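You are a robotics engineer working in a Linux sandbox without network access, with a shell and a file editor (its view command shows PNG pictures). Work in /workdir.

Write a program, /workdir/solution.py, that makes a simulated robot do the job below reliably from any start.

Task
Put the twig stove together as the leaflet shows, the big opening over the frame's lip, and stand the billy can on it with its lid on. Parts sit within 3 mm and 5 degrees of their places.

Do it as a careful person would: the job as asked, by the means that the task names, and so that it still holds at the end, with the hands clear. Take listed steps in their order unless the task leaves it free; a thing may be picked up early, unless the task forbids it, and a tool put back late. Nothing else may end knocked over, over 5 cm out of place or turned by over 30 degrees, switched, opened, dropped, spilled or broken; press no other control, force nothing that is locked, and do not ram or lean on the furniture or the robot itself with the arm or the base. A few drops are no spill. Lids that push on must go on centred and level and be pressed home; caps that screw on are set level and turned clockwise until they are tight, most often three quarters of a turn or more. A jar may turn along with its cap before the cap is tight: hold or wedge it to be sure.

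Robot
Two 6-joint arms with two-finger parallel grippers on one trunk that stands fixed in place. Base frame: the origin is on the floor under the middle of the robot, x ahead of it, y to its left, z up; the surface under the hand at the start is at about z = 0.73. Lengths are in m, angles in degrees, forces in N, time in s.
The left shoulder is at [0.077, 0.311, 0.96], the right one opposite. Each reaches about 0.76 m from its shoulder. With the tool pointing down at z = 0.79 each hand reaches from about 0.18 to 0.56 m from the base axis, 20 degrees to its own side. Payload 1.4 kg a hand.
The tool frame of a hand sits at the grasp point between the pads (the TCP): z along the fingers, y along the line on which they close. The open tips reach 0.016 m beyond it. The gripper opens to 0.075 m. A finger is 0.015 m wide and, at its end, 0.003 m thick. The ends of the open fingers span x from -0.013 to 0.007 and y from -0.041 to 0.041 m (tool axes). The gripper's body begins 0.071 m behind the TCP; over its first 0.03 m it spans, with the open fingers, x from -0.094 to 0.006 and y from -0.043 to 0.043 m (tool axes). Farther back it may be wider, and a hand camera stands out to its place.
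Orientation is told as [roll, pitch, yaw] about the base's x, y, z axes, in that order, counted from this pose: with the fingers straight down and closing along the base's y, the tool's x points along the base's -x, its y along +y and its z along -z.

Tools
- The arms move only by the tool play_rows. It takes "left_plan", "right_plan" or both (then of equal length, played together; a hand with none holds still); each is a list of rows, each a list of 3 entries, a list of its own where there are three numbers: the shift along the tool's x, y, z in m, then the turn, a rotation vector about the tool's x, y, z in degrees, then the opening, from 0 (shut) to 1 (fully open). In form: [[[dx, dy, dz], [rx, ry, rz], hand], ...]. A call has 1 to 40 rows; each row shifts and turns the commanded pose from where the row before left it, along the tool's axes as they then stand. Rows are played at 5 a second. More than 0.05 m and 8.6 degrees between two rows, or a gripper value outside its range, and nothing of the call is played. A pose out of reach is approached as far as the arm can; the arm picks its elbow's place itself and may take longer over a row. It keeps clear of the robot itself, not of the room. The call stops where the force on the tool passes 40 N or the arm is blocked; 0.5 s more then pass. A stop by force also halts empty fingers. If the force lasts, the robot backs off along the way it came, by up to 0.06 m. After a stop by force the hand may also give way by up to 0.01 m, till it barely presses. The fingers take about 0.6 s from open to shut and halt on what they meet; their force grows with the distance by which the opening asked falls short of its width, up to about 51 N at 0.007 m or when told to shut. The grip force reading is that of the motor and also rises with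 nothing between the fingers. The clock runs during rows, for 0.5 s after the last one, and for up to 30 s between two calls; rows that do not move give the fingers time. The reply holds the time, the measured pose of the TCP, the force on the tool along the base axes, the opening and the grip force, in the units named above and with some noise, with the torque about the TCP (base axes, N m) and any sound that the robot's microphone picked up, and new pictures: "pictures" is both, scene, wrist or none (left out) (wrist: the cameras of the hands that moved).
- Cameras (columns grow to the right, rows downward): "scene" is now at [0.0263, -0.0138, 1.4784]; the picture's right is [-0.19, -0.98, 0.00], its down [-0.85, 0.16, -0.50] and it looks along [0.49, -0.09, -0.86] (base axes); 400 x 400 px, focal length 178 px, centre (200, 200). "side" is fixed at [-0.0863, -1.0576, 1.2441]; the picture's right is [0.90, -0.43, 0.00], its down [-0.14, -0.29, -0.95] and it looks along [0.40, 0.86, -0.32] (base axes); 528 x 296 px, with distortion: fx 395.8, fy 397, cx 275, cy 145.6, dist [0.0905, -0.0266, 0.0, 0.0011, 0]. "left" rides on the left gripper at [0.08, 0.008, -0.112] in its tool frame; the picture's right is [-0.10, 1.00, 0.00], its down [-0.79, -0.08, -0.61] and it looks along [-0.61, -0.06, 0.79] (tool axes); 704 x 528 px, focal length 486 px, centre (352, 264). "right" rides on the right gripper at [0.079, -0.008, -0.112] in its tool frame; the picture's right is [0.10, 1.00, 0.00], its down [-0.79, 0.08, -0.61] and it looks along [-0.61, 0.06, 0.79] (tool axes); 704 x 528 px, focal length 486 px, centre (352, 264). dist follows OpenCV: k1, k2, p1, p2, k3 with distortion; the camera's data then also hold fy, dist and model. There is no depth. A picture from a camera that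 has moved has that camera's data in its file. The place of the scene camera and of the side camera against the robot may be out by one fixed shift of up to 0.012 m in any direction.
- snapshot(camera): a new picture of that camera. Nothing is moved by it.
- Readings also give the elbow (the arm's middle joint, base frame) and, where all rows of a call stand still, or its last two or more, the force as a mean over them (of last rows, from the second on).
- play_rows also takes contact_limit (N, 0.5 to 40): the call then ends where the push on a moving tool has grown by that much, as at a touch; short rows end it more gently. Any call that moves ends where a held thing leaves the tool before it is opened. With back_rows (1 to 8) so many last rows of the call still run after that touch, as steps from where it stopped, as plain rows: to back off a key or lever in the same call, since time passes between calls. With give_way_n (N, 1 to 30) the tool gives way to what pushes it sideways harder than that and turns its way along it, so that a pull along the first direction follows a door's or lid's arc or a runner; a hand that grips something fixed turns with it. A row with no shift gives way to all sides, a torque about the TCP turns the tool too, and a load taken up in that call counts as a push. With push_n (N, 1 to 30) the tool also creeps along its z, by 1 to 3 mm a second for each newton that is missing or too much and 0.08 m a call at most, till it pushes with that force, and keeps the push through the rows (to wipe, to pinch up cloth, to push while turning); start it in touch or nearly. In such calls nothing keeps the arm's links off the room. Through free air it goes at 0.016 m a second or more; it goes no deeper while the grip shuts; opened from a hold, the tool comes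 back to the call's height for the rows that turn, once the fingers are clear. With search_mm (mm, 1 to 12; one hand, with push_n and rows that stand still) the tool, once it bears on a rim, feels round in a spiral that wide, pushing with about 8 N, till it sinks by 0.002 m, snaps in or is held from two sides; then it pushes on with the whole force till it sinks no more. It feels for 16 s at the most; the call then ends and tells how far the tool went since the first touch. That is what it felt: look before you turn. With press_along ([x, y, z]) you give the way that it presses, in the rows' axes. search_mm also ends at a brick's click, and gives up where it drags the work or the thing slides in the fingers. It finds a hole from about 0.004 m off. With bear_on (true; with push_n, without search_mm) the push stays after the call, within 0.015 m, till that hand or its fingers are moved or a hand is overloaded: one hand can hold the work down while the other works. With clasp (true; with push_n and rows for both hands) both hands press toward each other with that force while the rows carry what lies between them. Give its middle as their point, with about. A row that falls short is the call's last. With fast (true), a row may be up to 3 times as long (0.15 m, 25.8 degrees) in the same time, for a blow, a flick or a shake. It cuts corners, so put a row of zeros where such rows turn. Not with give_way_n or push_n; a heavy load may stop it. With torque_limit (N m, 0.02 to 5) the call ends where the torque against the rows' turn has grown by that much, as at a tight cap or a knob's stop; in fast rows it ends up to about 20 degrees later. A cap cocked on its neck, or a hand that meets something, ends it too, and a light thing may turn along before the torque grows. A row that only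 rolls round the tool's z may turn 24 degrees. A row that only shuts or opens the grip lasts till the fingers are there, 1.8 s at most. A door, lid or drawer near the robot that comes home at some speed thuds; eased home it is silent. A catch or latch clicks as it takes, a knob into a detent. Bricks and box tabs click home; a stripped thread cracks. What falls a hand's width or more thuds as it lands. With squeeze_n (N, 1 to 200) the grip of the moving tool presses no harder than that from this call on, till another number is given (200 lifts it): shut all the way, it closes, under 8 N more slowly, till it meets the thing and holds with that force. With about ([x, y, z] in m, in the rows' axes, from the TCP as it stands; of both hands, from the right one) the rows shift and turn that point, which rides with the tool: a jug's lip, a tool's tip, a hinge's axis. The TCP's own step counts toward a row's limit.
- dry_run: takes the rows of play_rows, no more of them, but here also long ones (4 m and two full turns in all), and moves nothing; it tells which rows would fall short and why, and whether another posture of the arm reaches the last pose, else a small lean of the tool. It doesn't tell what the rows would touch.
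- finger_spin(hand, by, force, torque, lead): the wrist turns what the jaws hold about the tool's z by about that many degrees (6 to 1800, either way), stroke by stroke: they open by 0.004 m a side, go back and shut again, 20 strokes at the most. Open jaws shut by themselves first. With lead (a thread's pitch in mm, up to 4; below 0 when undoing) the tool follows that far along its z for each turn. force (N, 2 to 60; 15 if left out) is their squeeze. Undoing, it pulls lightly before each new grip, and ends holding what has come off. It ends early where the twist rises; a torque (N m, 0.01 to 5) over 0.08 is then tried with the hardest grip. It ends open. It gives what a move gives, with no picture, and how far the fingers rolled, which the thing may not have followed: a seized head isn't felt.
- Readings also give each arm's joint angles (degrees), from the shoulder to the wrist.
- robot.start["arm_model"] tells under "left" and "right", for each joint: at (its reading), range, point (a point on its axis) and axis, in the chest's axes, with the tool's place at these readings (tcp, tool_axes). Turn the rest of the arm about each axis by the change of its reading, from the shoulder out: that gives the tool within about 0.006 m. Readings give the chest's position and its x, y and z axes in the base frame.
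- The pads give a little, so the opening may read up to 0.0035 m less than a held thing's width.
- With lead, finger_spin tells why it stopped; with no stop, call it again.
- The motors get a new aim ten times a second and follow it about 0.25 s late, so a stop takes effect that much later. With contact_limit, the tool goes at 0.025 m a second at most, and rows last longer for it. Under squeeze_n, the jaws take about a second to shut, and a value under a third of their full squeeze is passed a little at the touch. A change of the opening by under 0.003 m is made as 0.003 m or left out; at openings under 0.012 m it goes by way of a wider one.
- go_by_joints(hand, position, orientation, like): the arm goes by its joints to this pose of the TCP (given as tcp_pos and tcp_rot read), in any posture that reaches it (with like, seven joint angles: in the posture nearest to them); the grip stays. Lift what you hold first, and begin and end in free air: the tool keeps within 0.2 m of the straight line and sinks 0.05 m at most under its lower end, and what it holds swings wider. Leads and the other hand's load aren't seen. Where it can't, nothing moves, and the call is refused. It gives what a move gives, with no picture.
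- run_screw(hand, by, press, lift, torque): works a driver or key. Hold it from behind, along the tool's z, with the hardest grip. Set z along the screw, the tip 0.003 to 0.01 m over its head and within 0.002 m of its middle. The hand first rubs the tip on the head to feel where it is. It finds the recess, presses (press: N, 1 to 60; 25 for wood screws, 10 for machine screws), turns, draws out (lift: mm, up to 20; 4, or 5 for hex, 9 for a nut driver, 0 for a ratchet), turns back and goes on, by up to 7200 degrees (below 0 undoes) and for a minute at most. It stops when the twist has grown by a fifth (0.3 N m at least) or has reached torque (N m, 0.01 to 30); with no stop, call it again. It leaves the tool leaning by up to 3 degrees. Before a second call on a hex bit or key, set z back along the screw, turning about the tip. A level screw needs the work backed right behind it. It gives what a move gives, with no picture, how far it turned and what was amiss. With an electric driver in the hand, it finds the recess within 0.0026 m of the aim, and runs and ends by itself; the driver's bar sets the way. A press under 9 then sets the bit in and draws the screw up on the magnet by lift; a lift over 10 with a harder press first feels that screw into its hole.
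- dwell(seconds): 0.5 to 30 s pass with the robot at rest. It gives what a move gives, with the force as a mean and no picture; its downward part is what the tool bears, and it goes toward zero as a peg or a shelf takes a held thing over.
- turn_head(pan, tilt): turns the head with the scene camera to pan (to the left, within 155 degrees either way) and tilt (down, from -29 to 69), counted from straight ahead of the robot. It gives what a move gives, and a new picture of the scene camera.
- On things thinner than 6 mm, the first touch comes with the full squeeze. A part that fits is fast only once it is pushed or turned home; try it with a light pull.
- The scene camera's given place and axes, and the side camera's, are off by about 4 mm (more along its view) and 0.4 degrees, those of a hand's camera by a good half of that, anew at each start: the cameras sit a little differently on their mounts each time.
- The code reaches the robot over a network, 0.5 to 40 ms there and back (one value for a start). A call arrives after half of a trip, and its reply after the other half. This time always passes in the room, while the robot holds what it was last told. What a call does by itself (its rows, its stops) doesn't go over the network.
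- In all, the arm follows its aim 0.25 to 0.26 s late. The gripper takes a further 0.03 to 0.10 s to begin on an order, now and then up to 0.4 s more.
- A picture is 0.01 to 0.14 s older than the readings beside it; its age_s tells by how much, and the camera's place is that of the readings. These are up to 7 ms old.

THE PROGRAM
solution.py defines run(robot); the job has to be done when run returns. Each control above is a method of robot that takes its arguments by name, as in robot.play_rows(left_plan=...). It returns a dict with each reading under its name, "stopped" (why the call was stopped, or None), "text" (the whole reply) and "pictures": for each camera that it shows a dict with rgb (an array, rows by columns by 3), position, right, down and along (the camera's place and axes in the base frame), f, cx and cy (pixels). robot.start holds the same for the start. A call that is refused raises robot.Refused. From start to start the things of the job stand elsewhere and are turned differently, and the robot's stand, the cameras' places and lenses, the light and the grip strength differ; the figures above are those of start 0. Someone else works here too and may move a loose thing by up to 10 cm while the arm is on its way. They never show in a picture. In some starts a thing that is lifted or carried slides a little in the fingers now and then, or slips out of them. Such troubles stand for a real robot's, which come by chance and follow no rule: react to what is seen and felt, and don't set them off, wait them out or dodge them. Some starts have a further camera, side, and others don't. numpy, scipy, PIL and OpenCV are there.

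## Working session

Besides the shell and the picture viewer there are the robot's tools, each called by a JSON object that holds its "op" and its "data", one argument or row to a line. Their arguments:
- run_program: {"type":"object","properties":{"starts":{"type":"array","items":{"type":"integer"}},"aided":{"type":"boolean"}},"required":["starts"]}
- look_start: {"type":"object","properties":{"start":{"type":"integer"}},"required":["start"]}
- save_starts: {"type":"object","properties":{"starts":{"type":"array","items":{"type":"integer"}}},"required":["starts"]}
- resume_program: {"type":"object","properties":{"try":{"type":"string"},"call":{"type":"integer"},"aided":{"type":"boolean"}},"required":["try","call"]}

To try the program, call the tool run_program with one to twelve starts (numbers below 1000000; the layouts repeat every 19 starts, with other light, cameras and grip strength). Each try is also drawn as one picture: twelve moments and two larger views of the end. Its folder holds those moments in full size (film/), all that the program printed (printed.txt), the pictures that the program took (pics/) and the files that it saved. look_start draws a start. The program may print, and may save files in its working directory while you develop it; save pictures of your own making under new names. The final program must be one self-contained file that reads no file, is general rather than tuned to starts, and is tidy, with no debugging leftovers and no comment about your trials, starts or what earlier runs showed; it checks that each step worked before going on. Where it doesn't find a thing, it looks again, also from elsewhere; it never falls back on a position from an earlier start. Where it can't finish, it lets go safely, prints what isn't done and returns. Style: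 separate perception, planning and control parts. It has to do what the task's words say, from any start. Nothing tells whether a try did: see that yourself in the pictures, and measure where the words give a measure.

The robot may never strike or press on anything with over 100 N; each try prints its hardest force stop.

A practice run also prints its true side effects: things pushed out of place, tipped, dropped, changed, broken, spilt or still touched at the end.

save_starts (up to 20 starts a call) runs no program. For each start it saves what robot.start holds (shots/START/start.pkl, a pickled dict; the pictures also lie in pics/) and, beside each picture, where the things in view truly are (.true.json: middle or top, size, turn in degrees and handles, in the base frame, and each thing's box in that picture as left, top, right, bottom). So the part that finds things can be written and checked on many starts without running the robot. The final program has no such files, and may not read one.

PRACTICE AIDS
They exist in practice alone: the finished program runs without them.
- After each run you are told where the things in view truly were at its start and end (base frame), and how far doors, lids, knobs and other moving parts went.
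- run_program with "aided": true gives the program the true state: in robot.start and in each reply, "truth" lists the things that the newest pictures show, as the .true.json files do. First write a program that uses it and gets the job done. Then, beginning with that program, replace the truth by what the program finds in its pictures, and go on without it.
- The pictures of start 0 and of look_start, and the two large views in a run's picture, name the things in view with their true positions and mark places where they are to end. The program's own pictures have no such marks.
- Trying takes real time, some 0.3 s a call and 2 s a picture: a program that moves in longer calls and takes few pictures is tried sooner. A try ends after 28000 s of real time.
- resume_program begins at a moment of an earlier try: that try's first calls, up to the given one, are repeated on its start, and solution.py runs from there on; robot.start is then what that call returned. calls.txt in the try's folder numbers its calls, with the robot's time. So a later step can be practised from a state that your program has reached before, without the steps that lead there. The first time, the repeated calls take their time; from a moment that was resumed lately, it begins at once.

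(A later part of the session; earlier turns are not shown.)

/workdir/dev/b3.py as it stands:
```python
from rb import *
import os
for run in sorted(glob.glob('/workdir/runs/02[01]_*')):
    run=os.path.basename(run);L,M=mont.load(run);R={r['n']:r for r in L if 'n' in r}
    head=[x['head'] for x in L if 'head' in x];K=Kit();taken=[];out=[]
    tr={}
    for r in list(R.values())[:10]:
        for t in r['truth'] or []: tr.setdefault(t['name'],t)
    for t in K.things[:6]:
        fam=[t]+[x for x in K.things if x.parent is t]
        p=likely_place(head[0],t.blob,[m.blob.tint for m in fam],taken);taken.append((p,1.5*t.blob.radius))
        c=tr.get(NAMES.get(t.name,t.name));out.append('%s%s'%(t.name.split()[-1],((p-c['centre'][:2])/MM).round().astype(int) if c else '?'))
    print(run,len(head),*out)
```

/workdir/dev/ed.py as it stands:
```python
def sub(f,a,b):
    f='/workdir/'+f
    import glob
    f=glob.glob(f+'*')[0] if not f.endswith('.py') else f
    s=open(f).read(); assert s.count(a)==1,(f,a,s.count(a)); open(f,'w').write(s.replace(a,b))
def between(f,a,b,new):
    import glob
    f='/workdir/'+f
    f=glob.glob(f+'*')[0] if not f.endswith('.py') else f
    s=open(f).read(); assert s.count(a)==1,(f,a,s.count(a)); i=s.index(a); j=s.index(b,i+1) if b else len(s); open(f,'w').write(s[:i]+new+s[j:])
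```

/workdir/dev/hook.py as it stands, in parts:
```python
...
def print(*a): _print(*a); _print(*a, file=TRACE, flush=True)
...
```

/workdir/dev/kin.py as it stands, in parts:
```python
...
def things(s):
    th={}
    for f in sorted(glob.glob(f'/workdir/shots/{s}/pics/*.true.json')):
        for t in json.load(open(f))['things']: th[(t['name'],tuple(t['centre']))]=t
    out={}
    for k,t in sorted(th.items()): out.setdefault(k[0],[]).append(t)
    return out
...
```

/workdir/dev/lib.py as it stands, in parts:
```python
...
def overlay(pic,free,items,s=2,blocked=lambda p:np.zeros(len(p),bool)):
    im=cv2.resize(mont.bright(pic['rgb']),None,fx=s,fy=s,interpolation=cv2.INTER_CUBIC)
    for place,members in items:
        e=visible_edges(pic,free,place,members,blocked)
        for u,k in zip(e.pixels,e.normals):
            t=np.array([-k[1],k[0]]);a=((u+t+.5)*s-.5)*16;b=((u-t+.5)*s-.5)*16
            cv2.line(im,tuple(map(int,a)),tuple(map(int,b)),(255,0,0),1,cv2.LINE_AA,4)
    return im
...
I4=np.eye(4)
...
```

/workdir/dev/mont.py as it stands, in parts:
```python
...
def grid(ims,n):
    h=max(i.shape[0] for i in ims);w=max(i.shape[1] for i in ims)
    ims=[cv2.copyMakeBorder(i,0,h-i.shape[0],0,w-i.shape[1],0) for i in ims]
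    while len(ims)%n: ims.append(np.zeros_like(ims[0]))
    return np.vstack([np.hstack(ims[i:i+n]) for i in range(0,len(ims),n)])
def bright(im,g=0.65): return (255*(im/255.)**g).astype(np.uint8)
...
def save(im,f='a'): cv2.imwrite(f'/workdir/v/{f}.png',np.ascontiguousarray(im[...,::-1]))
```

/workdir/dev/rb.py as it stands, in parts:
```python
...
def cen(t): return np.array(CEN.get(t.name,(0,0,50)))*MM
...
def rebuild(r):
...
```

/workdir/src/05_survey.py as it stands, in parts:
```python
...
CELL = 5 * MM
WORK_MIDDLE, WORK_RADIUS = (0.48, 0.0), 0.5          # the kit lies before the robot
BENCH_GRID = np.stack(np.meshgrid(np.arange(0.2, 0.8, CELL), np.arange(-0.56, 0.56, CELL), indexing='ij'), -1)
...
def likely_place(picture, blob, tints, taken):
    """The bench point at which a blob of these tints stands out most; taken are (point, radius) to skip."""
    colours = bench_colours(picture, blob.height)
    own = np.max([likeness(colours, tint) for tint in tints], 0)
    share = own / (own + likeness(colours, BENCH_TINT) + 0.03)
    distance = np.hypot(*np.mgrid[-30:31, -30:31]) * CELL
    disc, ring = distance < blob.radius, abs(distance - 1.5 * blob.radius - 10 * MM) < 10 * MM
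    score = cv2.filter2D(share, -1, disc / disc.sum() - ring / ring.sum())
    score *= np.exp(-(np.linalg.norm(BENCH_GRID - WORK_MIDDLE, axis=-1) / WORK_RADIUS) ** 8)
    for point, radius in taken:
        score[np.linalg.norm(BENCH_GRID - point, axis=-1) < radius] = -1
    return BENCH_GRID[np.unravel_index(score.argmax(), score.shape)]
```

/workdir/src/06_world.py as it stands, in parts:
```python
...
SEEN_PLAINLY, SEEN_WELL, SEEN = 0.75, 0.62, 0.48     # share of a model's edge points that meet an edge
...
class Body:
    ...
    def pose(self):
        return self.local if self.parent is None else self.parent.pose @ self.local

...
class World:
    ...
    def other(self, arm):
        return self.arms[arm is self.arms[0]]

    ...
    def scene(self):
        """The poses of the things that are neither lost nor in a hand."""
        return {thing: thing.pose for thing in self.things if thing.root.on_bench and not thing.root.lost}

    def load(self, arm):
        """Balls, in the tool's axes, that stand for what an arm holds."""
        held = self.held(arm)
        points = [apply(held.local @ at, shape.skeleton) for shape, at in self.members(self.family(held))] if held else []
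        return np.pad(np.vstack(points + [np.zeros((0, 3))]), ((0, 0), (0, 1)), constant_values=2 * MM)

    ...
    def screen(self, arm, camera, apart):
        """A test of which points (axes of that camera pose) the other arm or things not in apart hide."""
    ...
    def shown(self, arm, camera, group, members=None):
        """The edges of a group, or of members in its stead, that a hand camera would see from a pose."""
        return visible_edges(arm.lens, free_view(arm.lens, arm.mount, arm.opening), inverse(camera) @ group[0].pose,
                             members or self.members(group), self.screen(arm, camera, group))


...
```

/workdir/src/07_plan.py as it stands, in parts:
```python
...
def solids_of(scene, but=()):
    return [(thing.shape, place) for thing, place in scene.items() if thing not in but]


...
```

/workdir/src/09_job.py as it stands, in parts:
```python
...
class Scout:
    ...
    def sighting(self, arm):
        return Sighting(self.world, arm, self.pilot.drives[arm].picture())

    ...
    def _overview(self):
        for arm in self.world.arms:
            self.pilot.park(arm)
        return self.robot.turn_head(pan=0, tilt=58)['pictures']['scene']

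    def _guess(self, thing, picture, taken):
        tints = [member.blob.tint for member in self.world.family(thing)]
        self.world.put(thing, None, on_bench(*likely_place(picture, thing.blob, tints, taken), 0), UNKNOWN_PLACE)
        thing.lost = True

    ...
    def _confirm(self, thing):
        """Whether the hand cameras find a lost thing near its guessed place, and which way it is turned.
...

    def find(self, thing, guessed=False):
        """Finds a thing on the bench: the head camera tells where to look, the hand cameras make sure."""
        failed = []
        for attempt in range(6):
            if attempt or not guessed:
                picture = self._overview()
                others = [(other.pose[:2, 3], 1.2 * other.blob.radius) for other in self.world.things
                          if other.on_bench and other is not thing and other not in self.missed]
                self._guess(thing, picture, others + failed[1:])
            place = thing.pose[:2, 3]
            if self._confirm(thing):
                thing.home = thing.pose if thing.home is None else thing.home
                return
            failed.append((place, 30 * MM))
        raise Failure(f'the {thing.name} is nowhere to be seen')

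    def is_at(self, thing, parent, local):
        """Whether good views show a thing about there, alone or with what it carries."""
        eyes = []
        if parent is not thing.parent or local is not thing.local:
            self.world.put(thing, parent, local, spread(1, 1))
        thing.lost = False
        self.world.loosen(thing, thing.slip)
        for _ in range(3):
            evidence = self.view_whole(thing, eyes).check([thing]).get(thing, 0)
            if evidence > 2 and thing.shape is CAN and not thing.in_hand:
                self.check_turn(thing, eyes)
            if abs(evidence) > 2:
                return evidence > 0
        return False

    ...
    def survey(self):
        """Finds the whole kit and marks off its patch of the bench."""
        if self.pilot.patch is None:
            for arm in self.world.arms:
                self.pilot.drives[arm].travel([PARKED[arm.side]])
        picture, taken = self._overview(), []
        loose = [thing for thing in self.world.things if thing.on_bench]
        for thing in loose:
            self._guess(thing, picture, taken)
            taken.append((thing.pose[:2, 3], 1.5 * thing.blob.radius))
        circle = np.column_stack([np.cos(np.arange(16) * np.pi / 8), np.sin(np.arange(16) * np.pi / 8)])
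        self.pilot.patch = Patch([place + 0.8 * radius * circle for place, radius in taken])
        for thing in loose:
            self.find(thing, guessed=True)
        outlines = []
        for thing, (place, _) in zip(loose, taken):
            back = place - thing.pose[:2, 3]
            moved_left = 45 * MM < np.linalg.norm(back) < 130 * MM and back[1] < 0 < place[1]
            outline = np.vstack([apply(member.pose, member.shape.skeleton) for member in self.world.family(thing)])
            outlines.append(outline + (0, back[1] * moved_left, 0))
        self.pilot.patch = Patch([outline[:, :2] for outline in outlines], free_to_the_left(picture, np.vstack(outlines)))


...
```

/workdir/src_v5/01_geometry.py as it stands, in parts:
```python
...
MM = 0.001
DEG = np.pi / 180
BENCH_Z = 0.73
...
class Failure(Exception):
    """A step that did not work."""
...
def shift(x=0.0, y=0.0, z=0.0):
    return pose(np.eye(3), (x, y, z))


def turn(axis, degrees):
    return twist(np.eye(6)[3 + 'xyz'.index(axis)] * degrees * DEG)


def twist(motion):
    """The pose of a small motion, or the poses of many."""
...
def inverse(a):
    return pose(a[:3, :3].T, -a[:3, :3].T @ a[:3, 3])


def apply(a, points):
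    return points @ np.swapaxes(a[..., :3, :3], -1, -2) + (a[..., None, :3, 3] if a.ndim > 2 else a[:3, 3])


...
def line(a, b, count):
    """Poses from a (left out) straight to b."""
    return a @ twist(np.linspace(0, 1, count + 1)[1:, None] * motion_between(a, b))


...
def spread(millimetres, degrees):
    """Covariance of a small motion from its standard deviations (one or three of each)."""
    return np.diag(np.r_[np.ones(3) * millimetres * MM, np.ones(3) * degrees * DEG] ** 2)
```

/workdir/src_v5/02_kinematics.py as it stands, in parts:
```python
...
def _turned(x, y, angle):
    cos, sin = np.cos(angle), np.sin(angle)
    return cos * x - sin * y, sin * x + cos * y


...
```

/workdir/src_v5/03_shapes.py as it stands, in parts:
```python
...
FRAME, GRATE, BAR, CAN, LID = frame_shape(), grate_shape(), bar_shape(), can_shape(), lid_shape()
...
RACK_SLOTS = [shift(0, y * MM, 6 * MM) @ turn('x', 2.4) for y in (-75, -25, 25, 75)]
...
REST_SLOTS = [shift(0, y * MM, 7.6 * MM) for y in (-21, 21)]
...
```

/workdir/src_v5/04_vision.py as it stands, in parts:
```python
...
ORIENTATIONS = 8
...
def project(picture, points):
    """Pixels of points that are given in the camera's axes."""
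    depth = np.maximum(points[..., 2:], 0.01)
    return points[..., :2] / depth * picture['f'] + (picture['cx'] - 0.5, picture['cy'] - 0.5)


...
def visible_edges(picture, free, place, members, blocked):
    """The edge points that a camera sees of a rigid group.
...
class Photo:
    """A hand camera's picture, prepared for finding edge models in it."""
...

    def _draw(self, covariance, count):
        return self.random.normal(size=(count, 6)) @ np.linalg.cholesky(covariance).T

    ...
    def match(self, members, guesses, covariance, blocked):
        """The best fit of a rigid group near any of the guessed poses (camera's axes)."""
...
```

View /workdir/v/a.png

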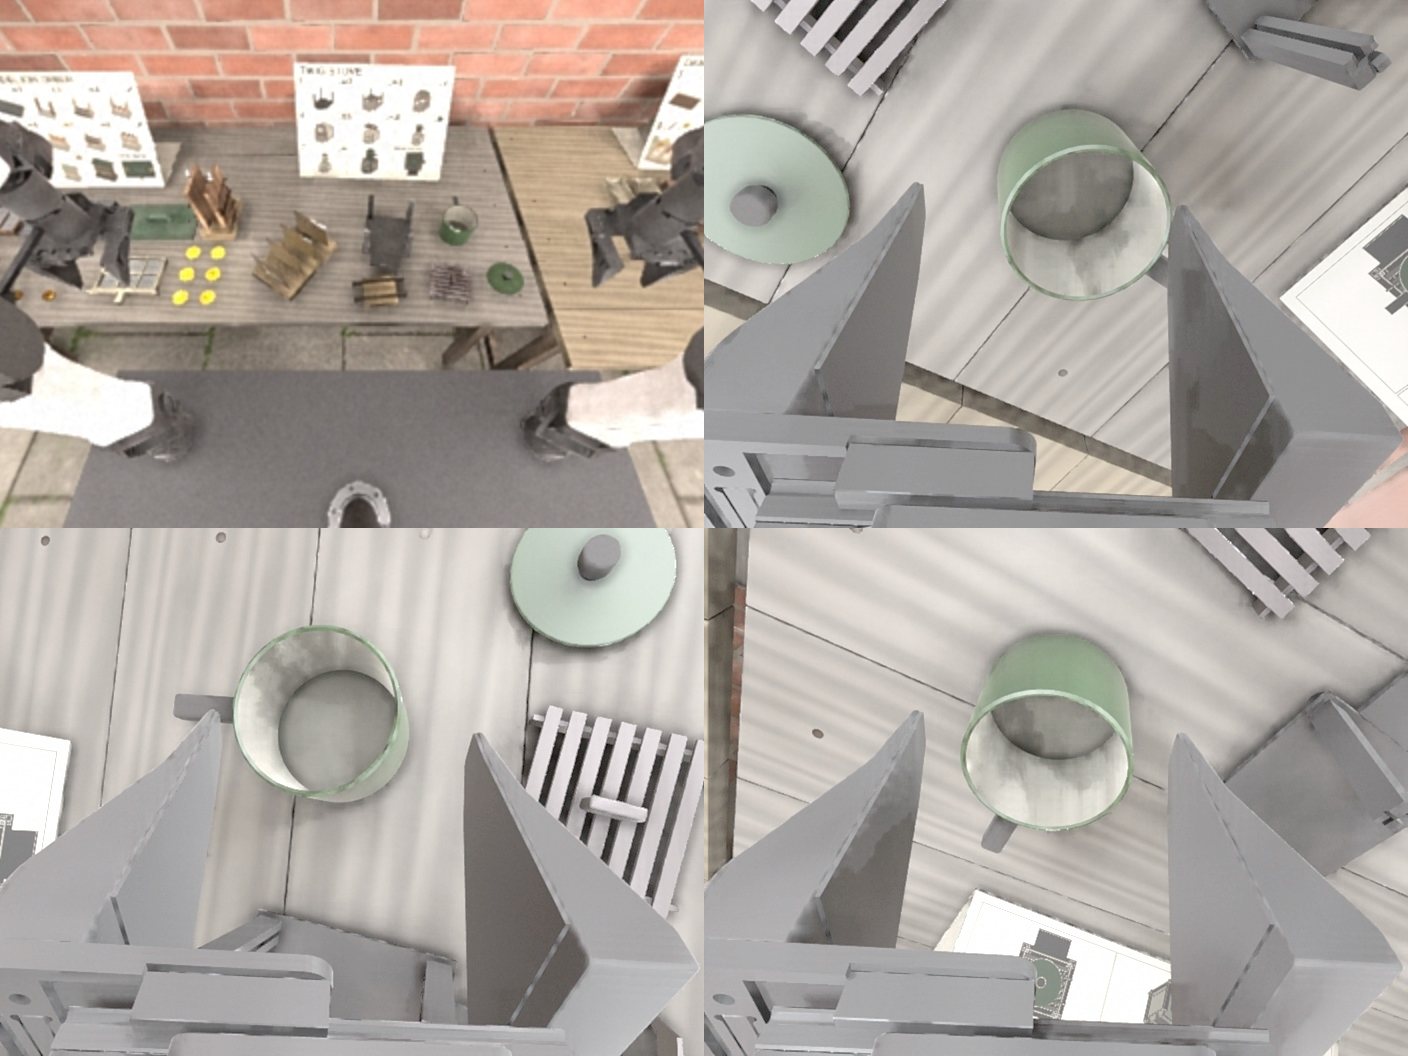

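```bash
cd /workdir/dev; cat > e8.py <<'E'
from ed import *
sub('src/05',"(0.48, 0.0), 0.5  ","(0.48, 0.0), 0.52 ")
sub('src/05',"WORK_RADIUS) ** 8","WORK_RADIUS) ** 16")
between('src/09',"    def find(self, thing, guessed=False):","    def is_at(",'''    def find(self, thing, picture=None):
        """Finds a thing on the bench: the head camera tells where to look, the hand cameras make sure."""
        failed = []
        for _ in range(6):
            picture = picture or self._overview()
            others = [(other.pose[:2, 3], 1.5 * other.blob.radius) for other in self.world.things
                      if other.on_bench and not other.lost and other not in self.missed]
            self._guess(thing, picture, others + failed)
            place = thing.pose[:2, 3]
            if self._confirm(thing):
                thing.home = thing.pose if thing.home is None else thing.home
                return
            failed, picture = failed + [(place, 50 * MM)] if len(failed) < 3 else [], None
        raise Failure(f'the {thing.name} is nowhere to be seen')

''')
sub('src/09',"self.find(thing, guessed=True)","self.find(thing, picture)")
E
PYTHONPATH=. python3 e8.py; sed -i 's/02\[01\]_/02[012]_/' b3.py; OMP_NUM_THREADS=1 python3 b3.py | cut -c1-140
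```

```text
020_start15 1 frame[  5 -12] lid[ 8 -8] can[-7 18] holder[ 8 -4] rest[-1 -5] grate[12 -7]
020_start16 1 frame[ -8 -15] lid[-14  -6] can[-16  11] holder[-12 -10] rest[-19 -10] grate[-23  -6]
020_start3 1 frame[-7 -7] lid[-6 -9] can[-18 -21] holder[ -3 -19] rest[-12  -7] grate[-8 -8]
020_start4 1 frame[-7 -7] lid[ 1 -8] can[ -2 -22] holder[-10 -16] rest[ -2 -11] grate[ -1 -11]
020_start5 2 frame[2 8] lid[ 4 12] can[ 1 36] holder[48 20] rest[0 6] grate[-1  9]
020_start6 1 frame[ -7 -12] lid[ 1 -6] can[-11  19] holder[  1 -22] rest[-4 -5] grate[ 0 -6]
020_start7 1 frame[ -3 -14] lid[ 0 -6] can[11 -2] holder[ 8 -9] rest[-5 -8] grate[-1 -6]
020_start9 1 frame[  1 -11] lid[-7 -5] can[-44  -6] holder[-4 -9] rest[-15 -12] grate[-11  -2]
021_start10 3 frame[-17  -3] lid[-10  -6] can[-15  18] holder[ -6 -11] rest[-17  -8] grate[-9 -4]
021_start11 1 frame[ 4 -4] lid[-2  0] can[-10  24] holder[ 5 -7] rest[-4 -6] grate[-3  5]
021_start12 1 frame[ 6 -4] lid[5 0] can[-8 24] holder[5 1] rest[ -3 -11] grate[ 1 -1]
021_start13 2 frame[-4  2] lid[2 6] can[-26  13] holder[ -2 -10] rest[-4  6] grate[ 0 12]
021_start14 3 frame[-4  8] lid[-8 18] can[ 1 28] holder[-27   0] rest[-11   6] grate[-10  18]
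021_start17 3 frame[-14 -13] lid[-12  -5] can[-26 -18] holder[-10  -7] rest[-12  -5] grate[-12  -7]
021_start18 1 frame[6 3] lid[10 -3] can[ -3 -19] holder[-6 -8] rest[5 3] grate[7 1]
021_start43 3 frame[  2 -17] lid[ 9 -8] can[ 6 11] holder[53 -5] rest[  5 -14] grate[  4 -16]
021_start6 1 frame[-7 -7] lid[ 1 -6] can[-11  19] holder[  1 -17] rest[-4 -5] grate[ 0 -6]
021_start8 1 frame[-3  9] lid[-4  7] can[-21 -10] holder[-2 -6] rest[-8  5] grate[-6  1]
022_start100 2 frame[-8 -8] lid[-6 -4] can[-10  20] holder[43  5] rest[-5 -4] grate[-11 -11]
022_start101 7 frame[-12   3] lid[-14   4] can[-21  29] holder[-14 -12] rest[-14  -5] grate[-15   9]
022_start102 2 frame[-8 -9] lid[-10  -1] can[1 3] holder[-7 -9] rest[-10  -8] grate[-11  -1]
022_start103 2 frame[-3 -1] lid[-4  2] can[-21 -15] holder[  3 -16] rest[-8 -5] grate[-6 -4]
022_start104 2 frame[16 -6] lid[13  0] can[-19   4] holder[16  1] rest[ 0 -2] grate[14  3]
022_start105 2 frame[3 7] lid[5 9] can[ 0 28] holder[14  4] rest[-2  7] grate[11 11]
022_start106 14 frame[-1 -4] lid[-7 -5] can[-20  19] holder[  0 -12] rest[-9 -6] grate[-8  0]
022_start107 3 frame[ 6 -4] lid[0 0] can[-13  24] holder[0 1] rest[-3 -6] grate[-4 -1]
022_start108 109 frame[ -4 -13] lid[ 2 -9] can[-26  -7] holder[  3 -20] rest[-4 -4] grate[ 0 -8]
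022_start109 2 frame[  6 -12] lid[-2 -2] can[ 6 14] holder[-12  -4] rest[-11  -3] grate[-4 -2]
022_start110 2 frame[-15  -2] lid[-7  2] can[-22  23] holder[-2  1] rest[-11   0] grate[-8  8]
022_start111 2 frame[12  9] lid[1 4] can[ 4 21] holder[-7  4] rest[-4  5] grate[-8  3]
```

```bash
cd /workdir; for s in 101 106; do grep -E "find|Setb|relocate|TRUE move" runs/022_start$s/trace.txt | cut -c1-60 | tr -s ' ' | tr '\n' ';'; echo; done; grep -B3 -A12 "Setback" runs/022_start107/trace.txt | cut -c1-170 | head -24; cd dev; cat > w12.py <<'E'
from rb import *
ims=[]
for s in (100,101,102,103,104,105,106,107,109,110,111):
    L,M=mont.load(f'022_start{s}');R=[r for r in L if 'area' in r]
    t=[x for x in R[-1]['truth']+[y for r in R for y in r['truth']] if x.get('tilt',0)>6 and ('plate' in x['name'] or 'bar' in x['name'])][0]
    def px(r): return project(r['pic'],apply(inverse(r['cam']),np.array(t['centre'])))
    r=min(R,key=lambda r:np.linalg.norm(px(r)-(352,190)));u=px(r).astype(int)
    im=cv2.copyMakeBorder(mont.bright(cv2.imdecode(r['pic']['rgb'],1)),200,200,200,200,0)
    im=im[u[1]+50:u[1]+350,u[0]+25:u[0]+375].copy();cv2.putText(im,str(s),(5,20),0,.7,(255,0,0),2);ims.append(im)
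mont.save(mont.grid(ims,4))
E
OMP_NUM_THREADS=1 python3 w12.py
```

```text
 5 find frame; 22 find lid; 78 find billy can; 148 find plate holder; 190 find bar rest; 202 find grate; 247 relocate plate holder ; 304 TRUE move of stove frame [ -8. -26. 0.] -56.0; 308 TRUE move of stove frame [ 4. -5. 0.] -56.0; 315 relocate frame ;
 5 find frame; 23 find lid; 81 find billy can; 202 find plate holder; 225 find bar rest; 232 find grate; 278 TRUE move of stove frame [-24. 4. 0.] -58.0; 281 relocate frame ; 524 relocate lid ; 535 find lid; 610 relocate billy can ; 619 find billy can; 789 TRUE move of plate holder [-5. -5. 0.] -105.0; 794 TRUE move of plate holder [-2. -2. 0.] -106.0;
 139    hover right tilt20 66.0 533.3
 142     TRUE move of stove frame [-45.  40.   0.] -72.0
 147    #10 r frame:0.10/0.15n659 (-326.5) | holder*:0.81n644 d2.4,0.2
Setback: the frame is not where it was.
 147  relocate frame 
 154   #11 r frame:0.33/0.37n771 (-251.3) | holder*:0.69n229 d0.7,0.0 | grate:0.84n67 d3.1,0.2
 154   find frame
 169    #12 l search frame:0.85n819 d15.4,72.5
 170    #12 l mark_turn frame:0.82n81 (-0.2)
 176    #13 l mark_turn frame:0.78n86 (-0.5)
 177  pick right grate tilt28
 177   grasp right grate tilt28
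 177    hover right tilt28 30.0 373.3
 185    #14 r grate:0.90n649 d1.1,0.2 | frame:0.82n573 d1.4,0.3 | holder*:0.77n200 d0.2,0.0 | rest*:0.82n308 d0.2,0.0
 186    settle 1 moves -> 1.0
 188    #15 r grate:0.90n757 d0.4,0.1 | frame:0.83n517 d0.1,0.1 | holder*:0.74n120 d0.1,0.0 | rest*:0.83n242 d0.1,0.0
```

View /workdir/v/a.png

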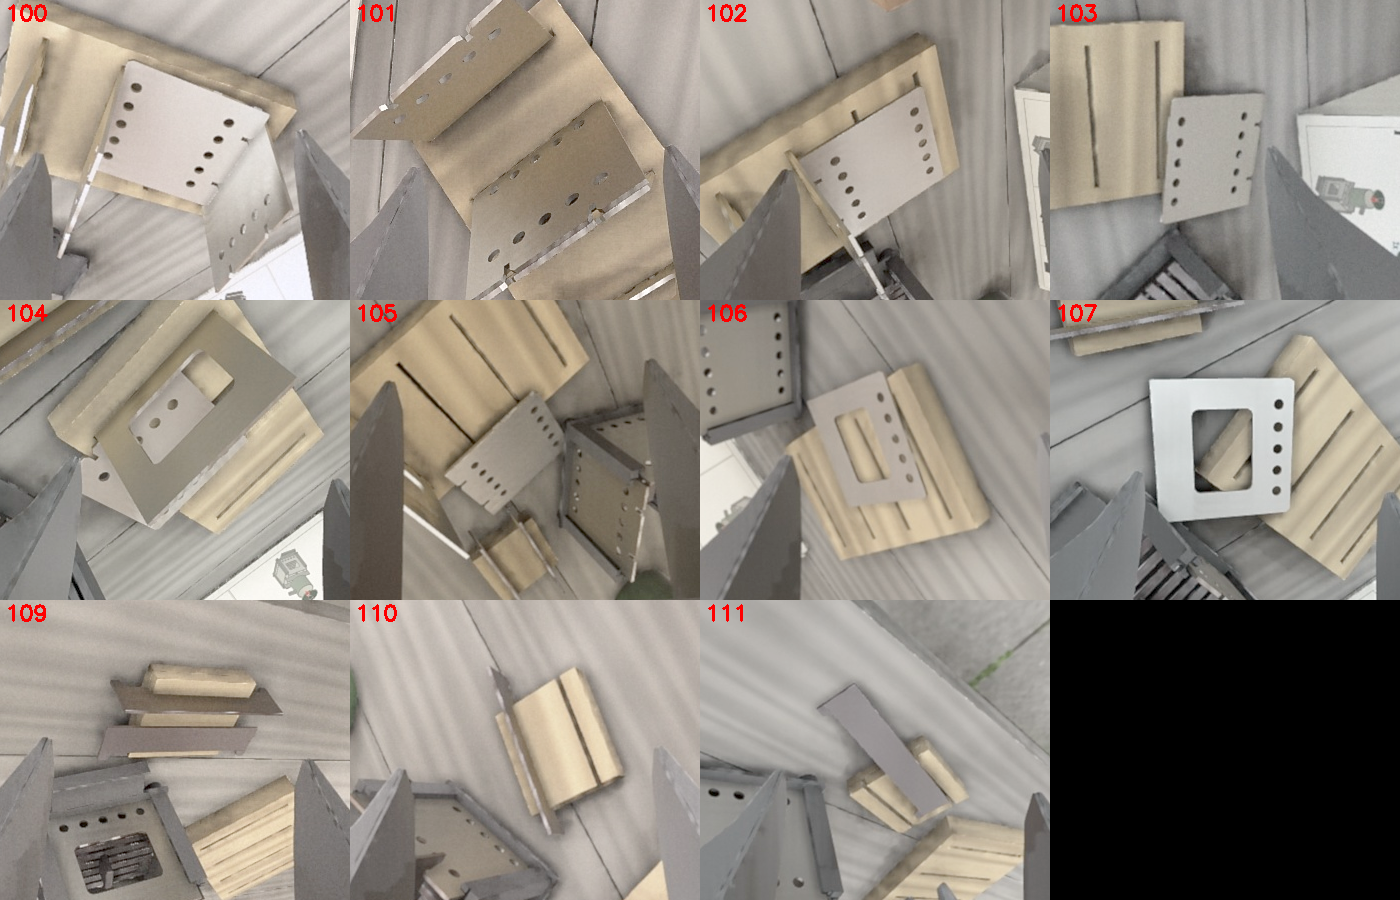

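```bash
cd /workdir; cat > src/06x_fallen.py <<'E'


# ======================================================================================================
# Perception: a plate or a bar that has fallen, and may lie or lean in any way
# ======================================================================================================

FALL_RADIUS = 0.15
LOW_THING = 35 * MM                                  # a sheet lies on lower things and leans against higher ones


def support_heights(solids, points):
    """The height of the bench, or of the low solids on it, under each of these points."""
    low, size = points.reshape(-1, 3).min(0)[:2], 2 * MM
    cells = ((points[..., :2] - low) / size).astype(int)
    heights = np.full(cells.reshape(-1, 2).max(0) + 1, BENCH_Z, np.float32)
    for shape, place in solids:
        for box in shape.boxes:
            corners = apply(place, np.array(list(itertools.product(*box))))
            if corners[:, 2].max() < BENCH_Z + LOW_THING:
                outline, mask = ((corners[:, :2] - low) / size).astype(np.int32), np.zeros(heights.shape, np.uint8)
                cv2.fillConvexPoly(mask, cv2.convexHull(outline[:, ::-1].copy()), 1)
                heights = np.maximum(heights, mask * corners[:, 2].max())
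    return heights[cells[..., 0], cells[..., 1]]


def face_points(shape, across, up):
    """Points on a sheet's middle plane, from its middle, at these shares of its half width and half height."""
    half = np.diff(shape.boxes[0]).ravel() / 2
    return np.column_stack([across, np.zeros(len(across)), up]) * half


def lying_poses(shape, solids, spot, count, random):
    """Random poses of a sheet's middle around a spot: flat, aslant or on edge, and let down till they touch."""
    kind = random.random(count)
    steep = kind > 0.7
    tilt = np.where(steep, random.uniform(25, 90, count), random.uniform(0, 25, count) * (kind > 0.15))
    spin = np.where(steep, 90 * random.integers(0, 2, count), random.uniform(0, 180, count))
    heading, bearing = random.uniform(0, 360, (2, count))
    places = np.tile(np.eye(4), (count, 1, 1))
    places[:, :3, :3] = Rotation.from_euler('ZXY', np.column_stack([heading, 90 - tilt, spin]), degrees=True).as_matrix()
    places[:, :2, 3] = spot + np.column_stack(_turned(FALL_RADIUS * random.random(count) ** 0.6, 0, bearing * DEG))
    points = apply(places, face_points(shape, *np.mgrid[-1:1:5j, -1:1:5j].reshape(2, -1)))
    places[:, 2, 3] = (support_heights(solids, points) - points[..., 2]).max(1) + MM
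    return places


class FallenSheet:
    """Finds a sheet in several pictures at once, by the edges that the known things do not account for."""

    def __init__(self, world, part, random):
        self.world, self.part, self.random, self.views = world, part, random, []
        self.middle = shift(*part.shape.boxes[0].mean(1))

    def add(self, sighting):
        world, arm, photo = self.world, sighting.arm, sighting.photo
        known = np.zeros(photo.free.shape, np.uint8)
        for thing in world.scene():
            edges = world.shown(arm, arm.camera.pose, [thing])
            for pixel, along in zip(edges.pixels, 3 * edges.normals[:, ::-1] * (-1, 1)):
                cv2.line(known, *(tuple(np.round(pixel + way).astype(int)) for way in (along, -along)), 1, 5)
        self.views.append((photo, Photo(photo.picture, photo.free & (known == 0)), arm.camera.pose,
                           world.screen(arm, arm.camera.pose, [self.part])))

    def _scores(self, places, level):
        corners = apply(places, face_points(self.part.shape, (-1, 1, 1, -1), (-1, -1, 1, 1)))
        return sum(unknown.outline_scores(apply(inverse(camera), corners), level) for _, unknown, camera, _ in self.views)

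    def _climb(self, place):
        best = place[None]
        for level, size in ((3, 6), (2, 4), (2, 3), (1, 2), (1, 1.2), (0, 0.8), (0, 0.5)):
            steps = twist(self.random.normal(size=(400, 6)) * size * np.repeat([MM, 1.2 * DEG], 3))
            trials = np.vstack([best, best[np.arange(400) % len(best)] @ steps])
            scores = self._scores(trials, level)
            best = trials[np.argsort(-scores)[:8]]
        return scores.max(), best[0]

    def _outlines(self, spot):
        """The poses, best first, at which the sheet's outline meets most edges."""
        solids, kept = solids_of(self.world.scene()), []
        for _ in range(12):
            places = lying_poses(self.part.shape, solids, spot, 40000, self.random)
            kept.append(places[np.argsort(-self._scores(places, 2))[:50]])
        places, climbed = np.vstack(kept), []
        places = places[np.argsort(-self._scores(places, 2))]
        while len(places) and len(climbed) < 40:
            climbed.append(self._climb(places[0]))
            places = places[1:][np.linalg.norm(places[1:, :3, 3] - places[0, :3, 3], axis=1) > 6 * MM]
        return [place for _, place in sorted(climbed, key=lambda pair: -pair[0])]

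    def _merit(self, place, play):
        members = [(self.part.shape, np.eye(4))]
        fits = [photo.match(members, [inverse(camera) @ place], play, blocked) for photo, _, camera, blocked in self.views]
        return sum(fit.count * (fit.share - SEEN) for fit in fits)

    def likeliest(self, spot, slots):
        """The parent and pose that suit the pictures best: one of slots, or lying around a spot. Or None."""
        outlines = []
        for place in self._outlines(spot):
            if len(outlines) < 3 and all(np.linalg.norm((place - other)[:3, 3]) > 6 * MM for other in outlines):
                outlines.append(place)
        turns = (0, 180) if self.part.shape is BAR else (0, 90, 180, 270)
        options = [(None, place @ turn('y', angle) @ inverse(self.middle)) for place in outlines for angle in turns]
        rated = [(self._merit(local, spread(1, 1)), None, local) for _, local in options]
        rated += [(1.1 * self._merit(parent.pose @ local, spread(1.5, (4, 1, 1))), parent, local) for parent, local in slots]
        self.rated = rated
        merit, parent, local = max(rated, key=lambda option: option[0])
        return (parent, local) if merit > 20 else None
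E
cd dev; cat > e8.py <<'E'
from ed import *
sub('src/04',"    def _draw(self, covariance, count):",'''    def outline_scores(self, corners, level):
        """How well the sides of many polygons (camera's axes) meet edges."""
        maps, pixels = self.levels[level], project(self.picture, corners).astype(np.float32)
        sides, lengths = np.roll(pixels, -1, 1) - pixels, np.linalg.norm(np.roll(corners[0], -1, 0) - corners[0], axis=1)
        bins = np.round(np.arctan2(sides[..., 0], -sides[..., 1]) / np.pi * ORIENTATIONS).astype(int) % ORIENTATIONS
        points = pixels[:, :, None] + sides[:, :, None] * np.linspace(0.07, 0.93, 8, dtype=np.float32)[:, None]
        cells = np.clip(points / 2 ** level + 1.5, 0, np.array(maps.shape[:0:-1], np.float32) - 1).astype(np.int32)
        return maps[bins[..., None], cells[..., 1], cells[..., 0]].mean(2) @ np.sqrt(lengths)

    def _draw(self, covariance, count):''')
E
PYTHONPATH=. python3 e8.py; ls ../src; cat > fs.py <<'E'
"""fs.py STARTS: offline search for the fallen sheet"""
from rb import *
ims=[]
for s in sys.argv[1:]:
    L,M=mont.load(f'022_start{s}');R=[r for r in L if 'area' in r][:int(__import__('os').environ.get('NV',5))]
    t=[x for x in [y for r in L[::-1] if 'area' in r for y in r['truth']] if x.get('tilt',0)>6 and ('plate' in x['name'] or 'bar' in x['name'])][0]
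    F=None;t0=time.time()
    for r in R:
        W,arm,ph=rebuild(r);part=W.things[r['part']]
        F=F or FallenSheet(W,part,np.random.default_rng(int(__import__('os').environ.get('SEED',0))));F.world,F.part=W,part
        class S: pass
        S.arm,S.photo=arm,ph;F.add(S)
    holder=W.things[4 if part.shape is BAR else 3]
    slots=[(holder,q) for q in (REST_SLOTS if part.shape is BAR else RACK_SLOTS) if not any(np.linalg.norm((holder.pose@q-x.pose)[:3,3])<.008 for x in W.things if x is not part)]
    res=F.likeliest(part.pose[:2,3],slots)
    p=res and (res[1] if res[0] is None else res[0].pose@res[1])
    print(s,'%.0fs'%(time.time()-t0),'off stop',((t['centre'][:2]-part.pose[:2,3])/MM).round(),np.round([x[0] for x in F.rated]).astype(int),res and ((apply(p,cen(part))-t['centre'])/MM).round(1),res and '%.0f/%d'%(np.arccos(p[2,2])/DEG,t['tilt']))
    if res:
        v=max(F.views,key=lambda v:len(visible_edges(v[0].picture,v[0].free,inverse(v[2])@p,[(part.shape,I4)],v[3]).points))
        im=overlay(v[0].picture,v[0].free,[(inverse(v[2])@p,[(part.shape,I4)])],1,v[3]);u=project(v[0].picture,apply(inverse(v[2])@p,cen(part))).astype(int)
        ims.append(cv2.copyMakeBorder(im,200,200,200,200,0)[u[1]+50:u[1]+350,u[0]+25:u[0]+375])
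mont.save(mont.grid(ims,4))
E
OMP_NUM_THREADS=1 python3 fs.py 100 101 102 103 104 105 106 107 109 110 111
```

```text
01_geometry.py
02_kinematics.py
03_shapes.py
04_vision.py
05_survey.py
06_world.py
06x_fallen.py
07_plan.py
08_control.py
09_job.py
100 21s off stop [10. -0.] [  -8  -79  340  -63  -51  -38 -119  240  126  161  119  124 -249] [-7.8  4.9 -0.3] 86/86
101 22s off stop [-12.  13.] [211 208 204 265 268 149 197 300 194 211 230 209 -55] [ 123.4 -102.3  -18. ] 43/34
102 21s off stop [-37.  49.] [  18   19  576   28  526  520  437  528  428  380  532  523 -113 -105] [ -2.7 -18.7   2. ] 89/90
103 19s off stop [73.  3.] [ 24 213   8 -15 320 376 338 387  25  -6 -28  10 111 155] [ 67.1 -70.5  10.4] 39/106
104 22s off stop [-38.  -0.] [ 555   18   34   15  -22  -47  -16   -1 -172 -186 -210 -175 -242  -51  -78] [-2.4 -9.6  1.4] 90/90
105 19s off stop [-54. -75.] [ 316  -25   10  -29  -55  -10   -6  -56 -212 -180  -99 -230  115   18   -1] [-13.1   2.4   1.1] 90/90
106 21s off stop [35.  1.] [ 537   27  227   17   31  -43  325 -102  -44  -40  -85   44  -16 -149 -143 -188] [  7.  -10.8   0.7] 90/90
107 23s off stop [-44. -19.] [ 456  137  242  162  -23  -82  -53 -108  -58  -64  -31  -35 -172  -70  -87  -83] [ 0.1 -0.5  1.2] 104/103
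109 15s off stop [4. 0.] [275 349 214 206 171 193  14] [-10.2  -1.2   1.5] 91/90
110 15s off stop [-10.  11.] [166 135 156 118  68  21 280 -54] [ 1.5  3.8 -0.2] 0/9
111 15s off stop [ -8. -24.] [171 173 182 173 276 203 -83 -98] [ 0.2 15.8  1.6] 93/90
```

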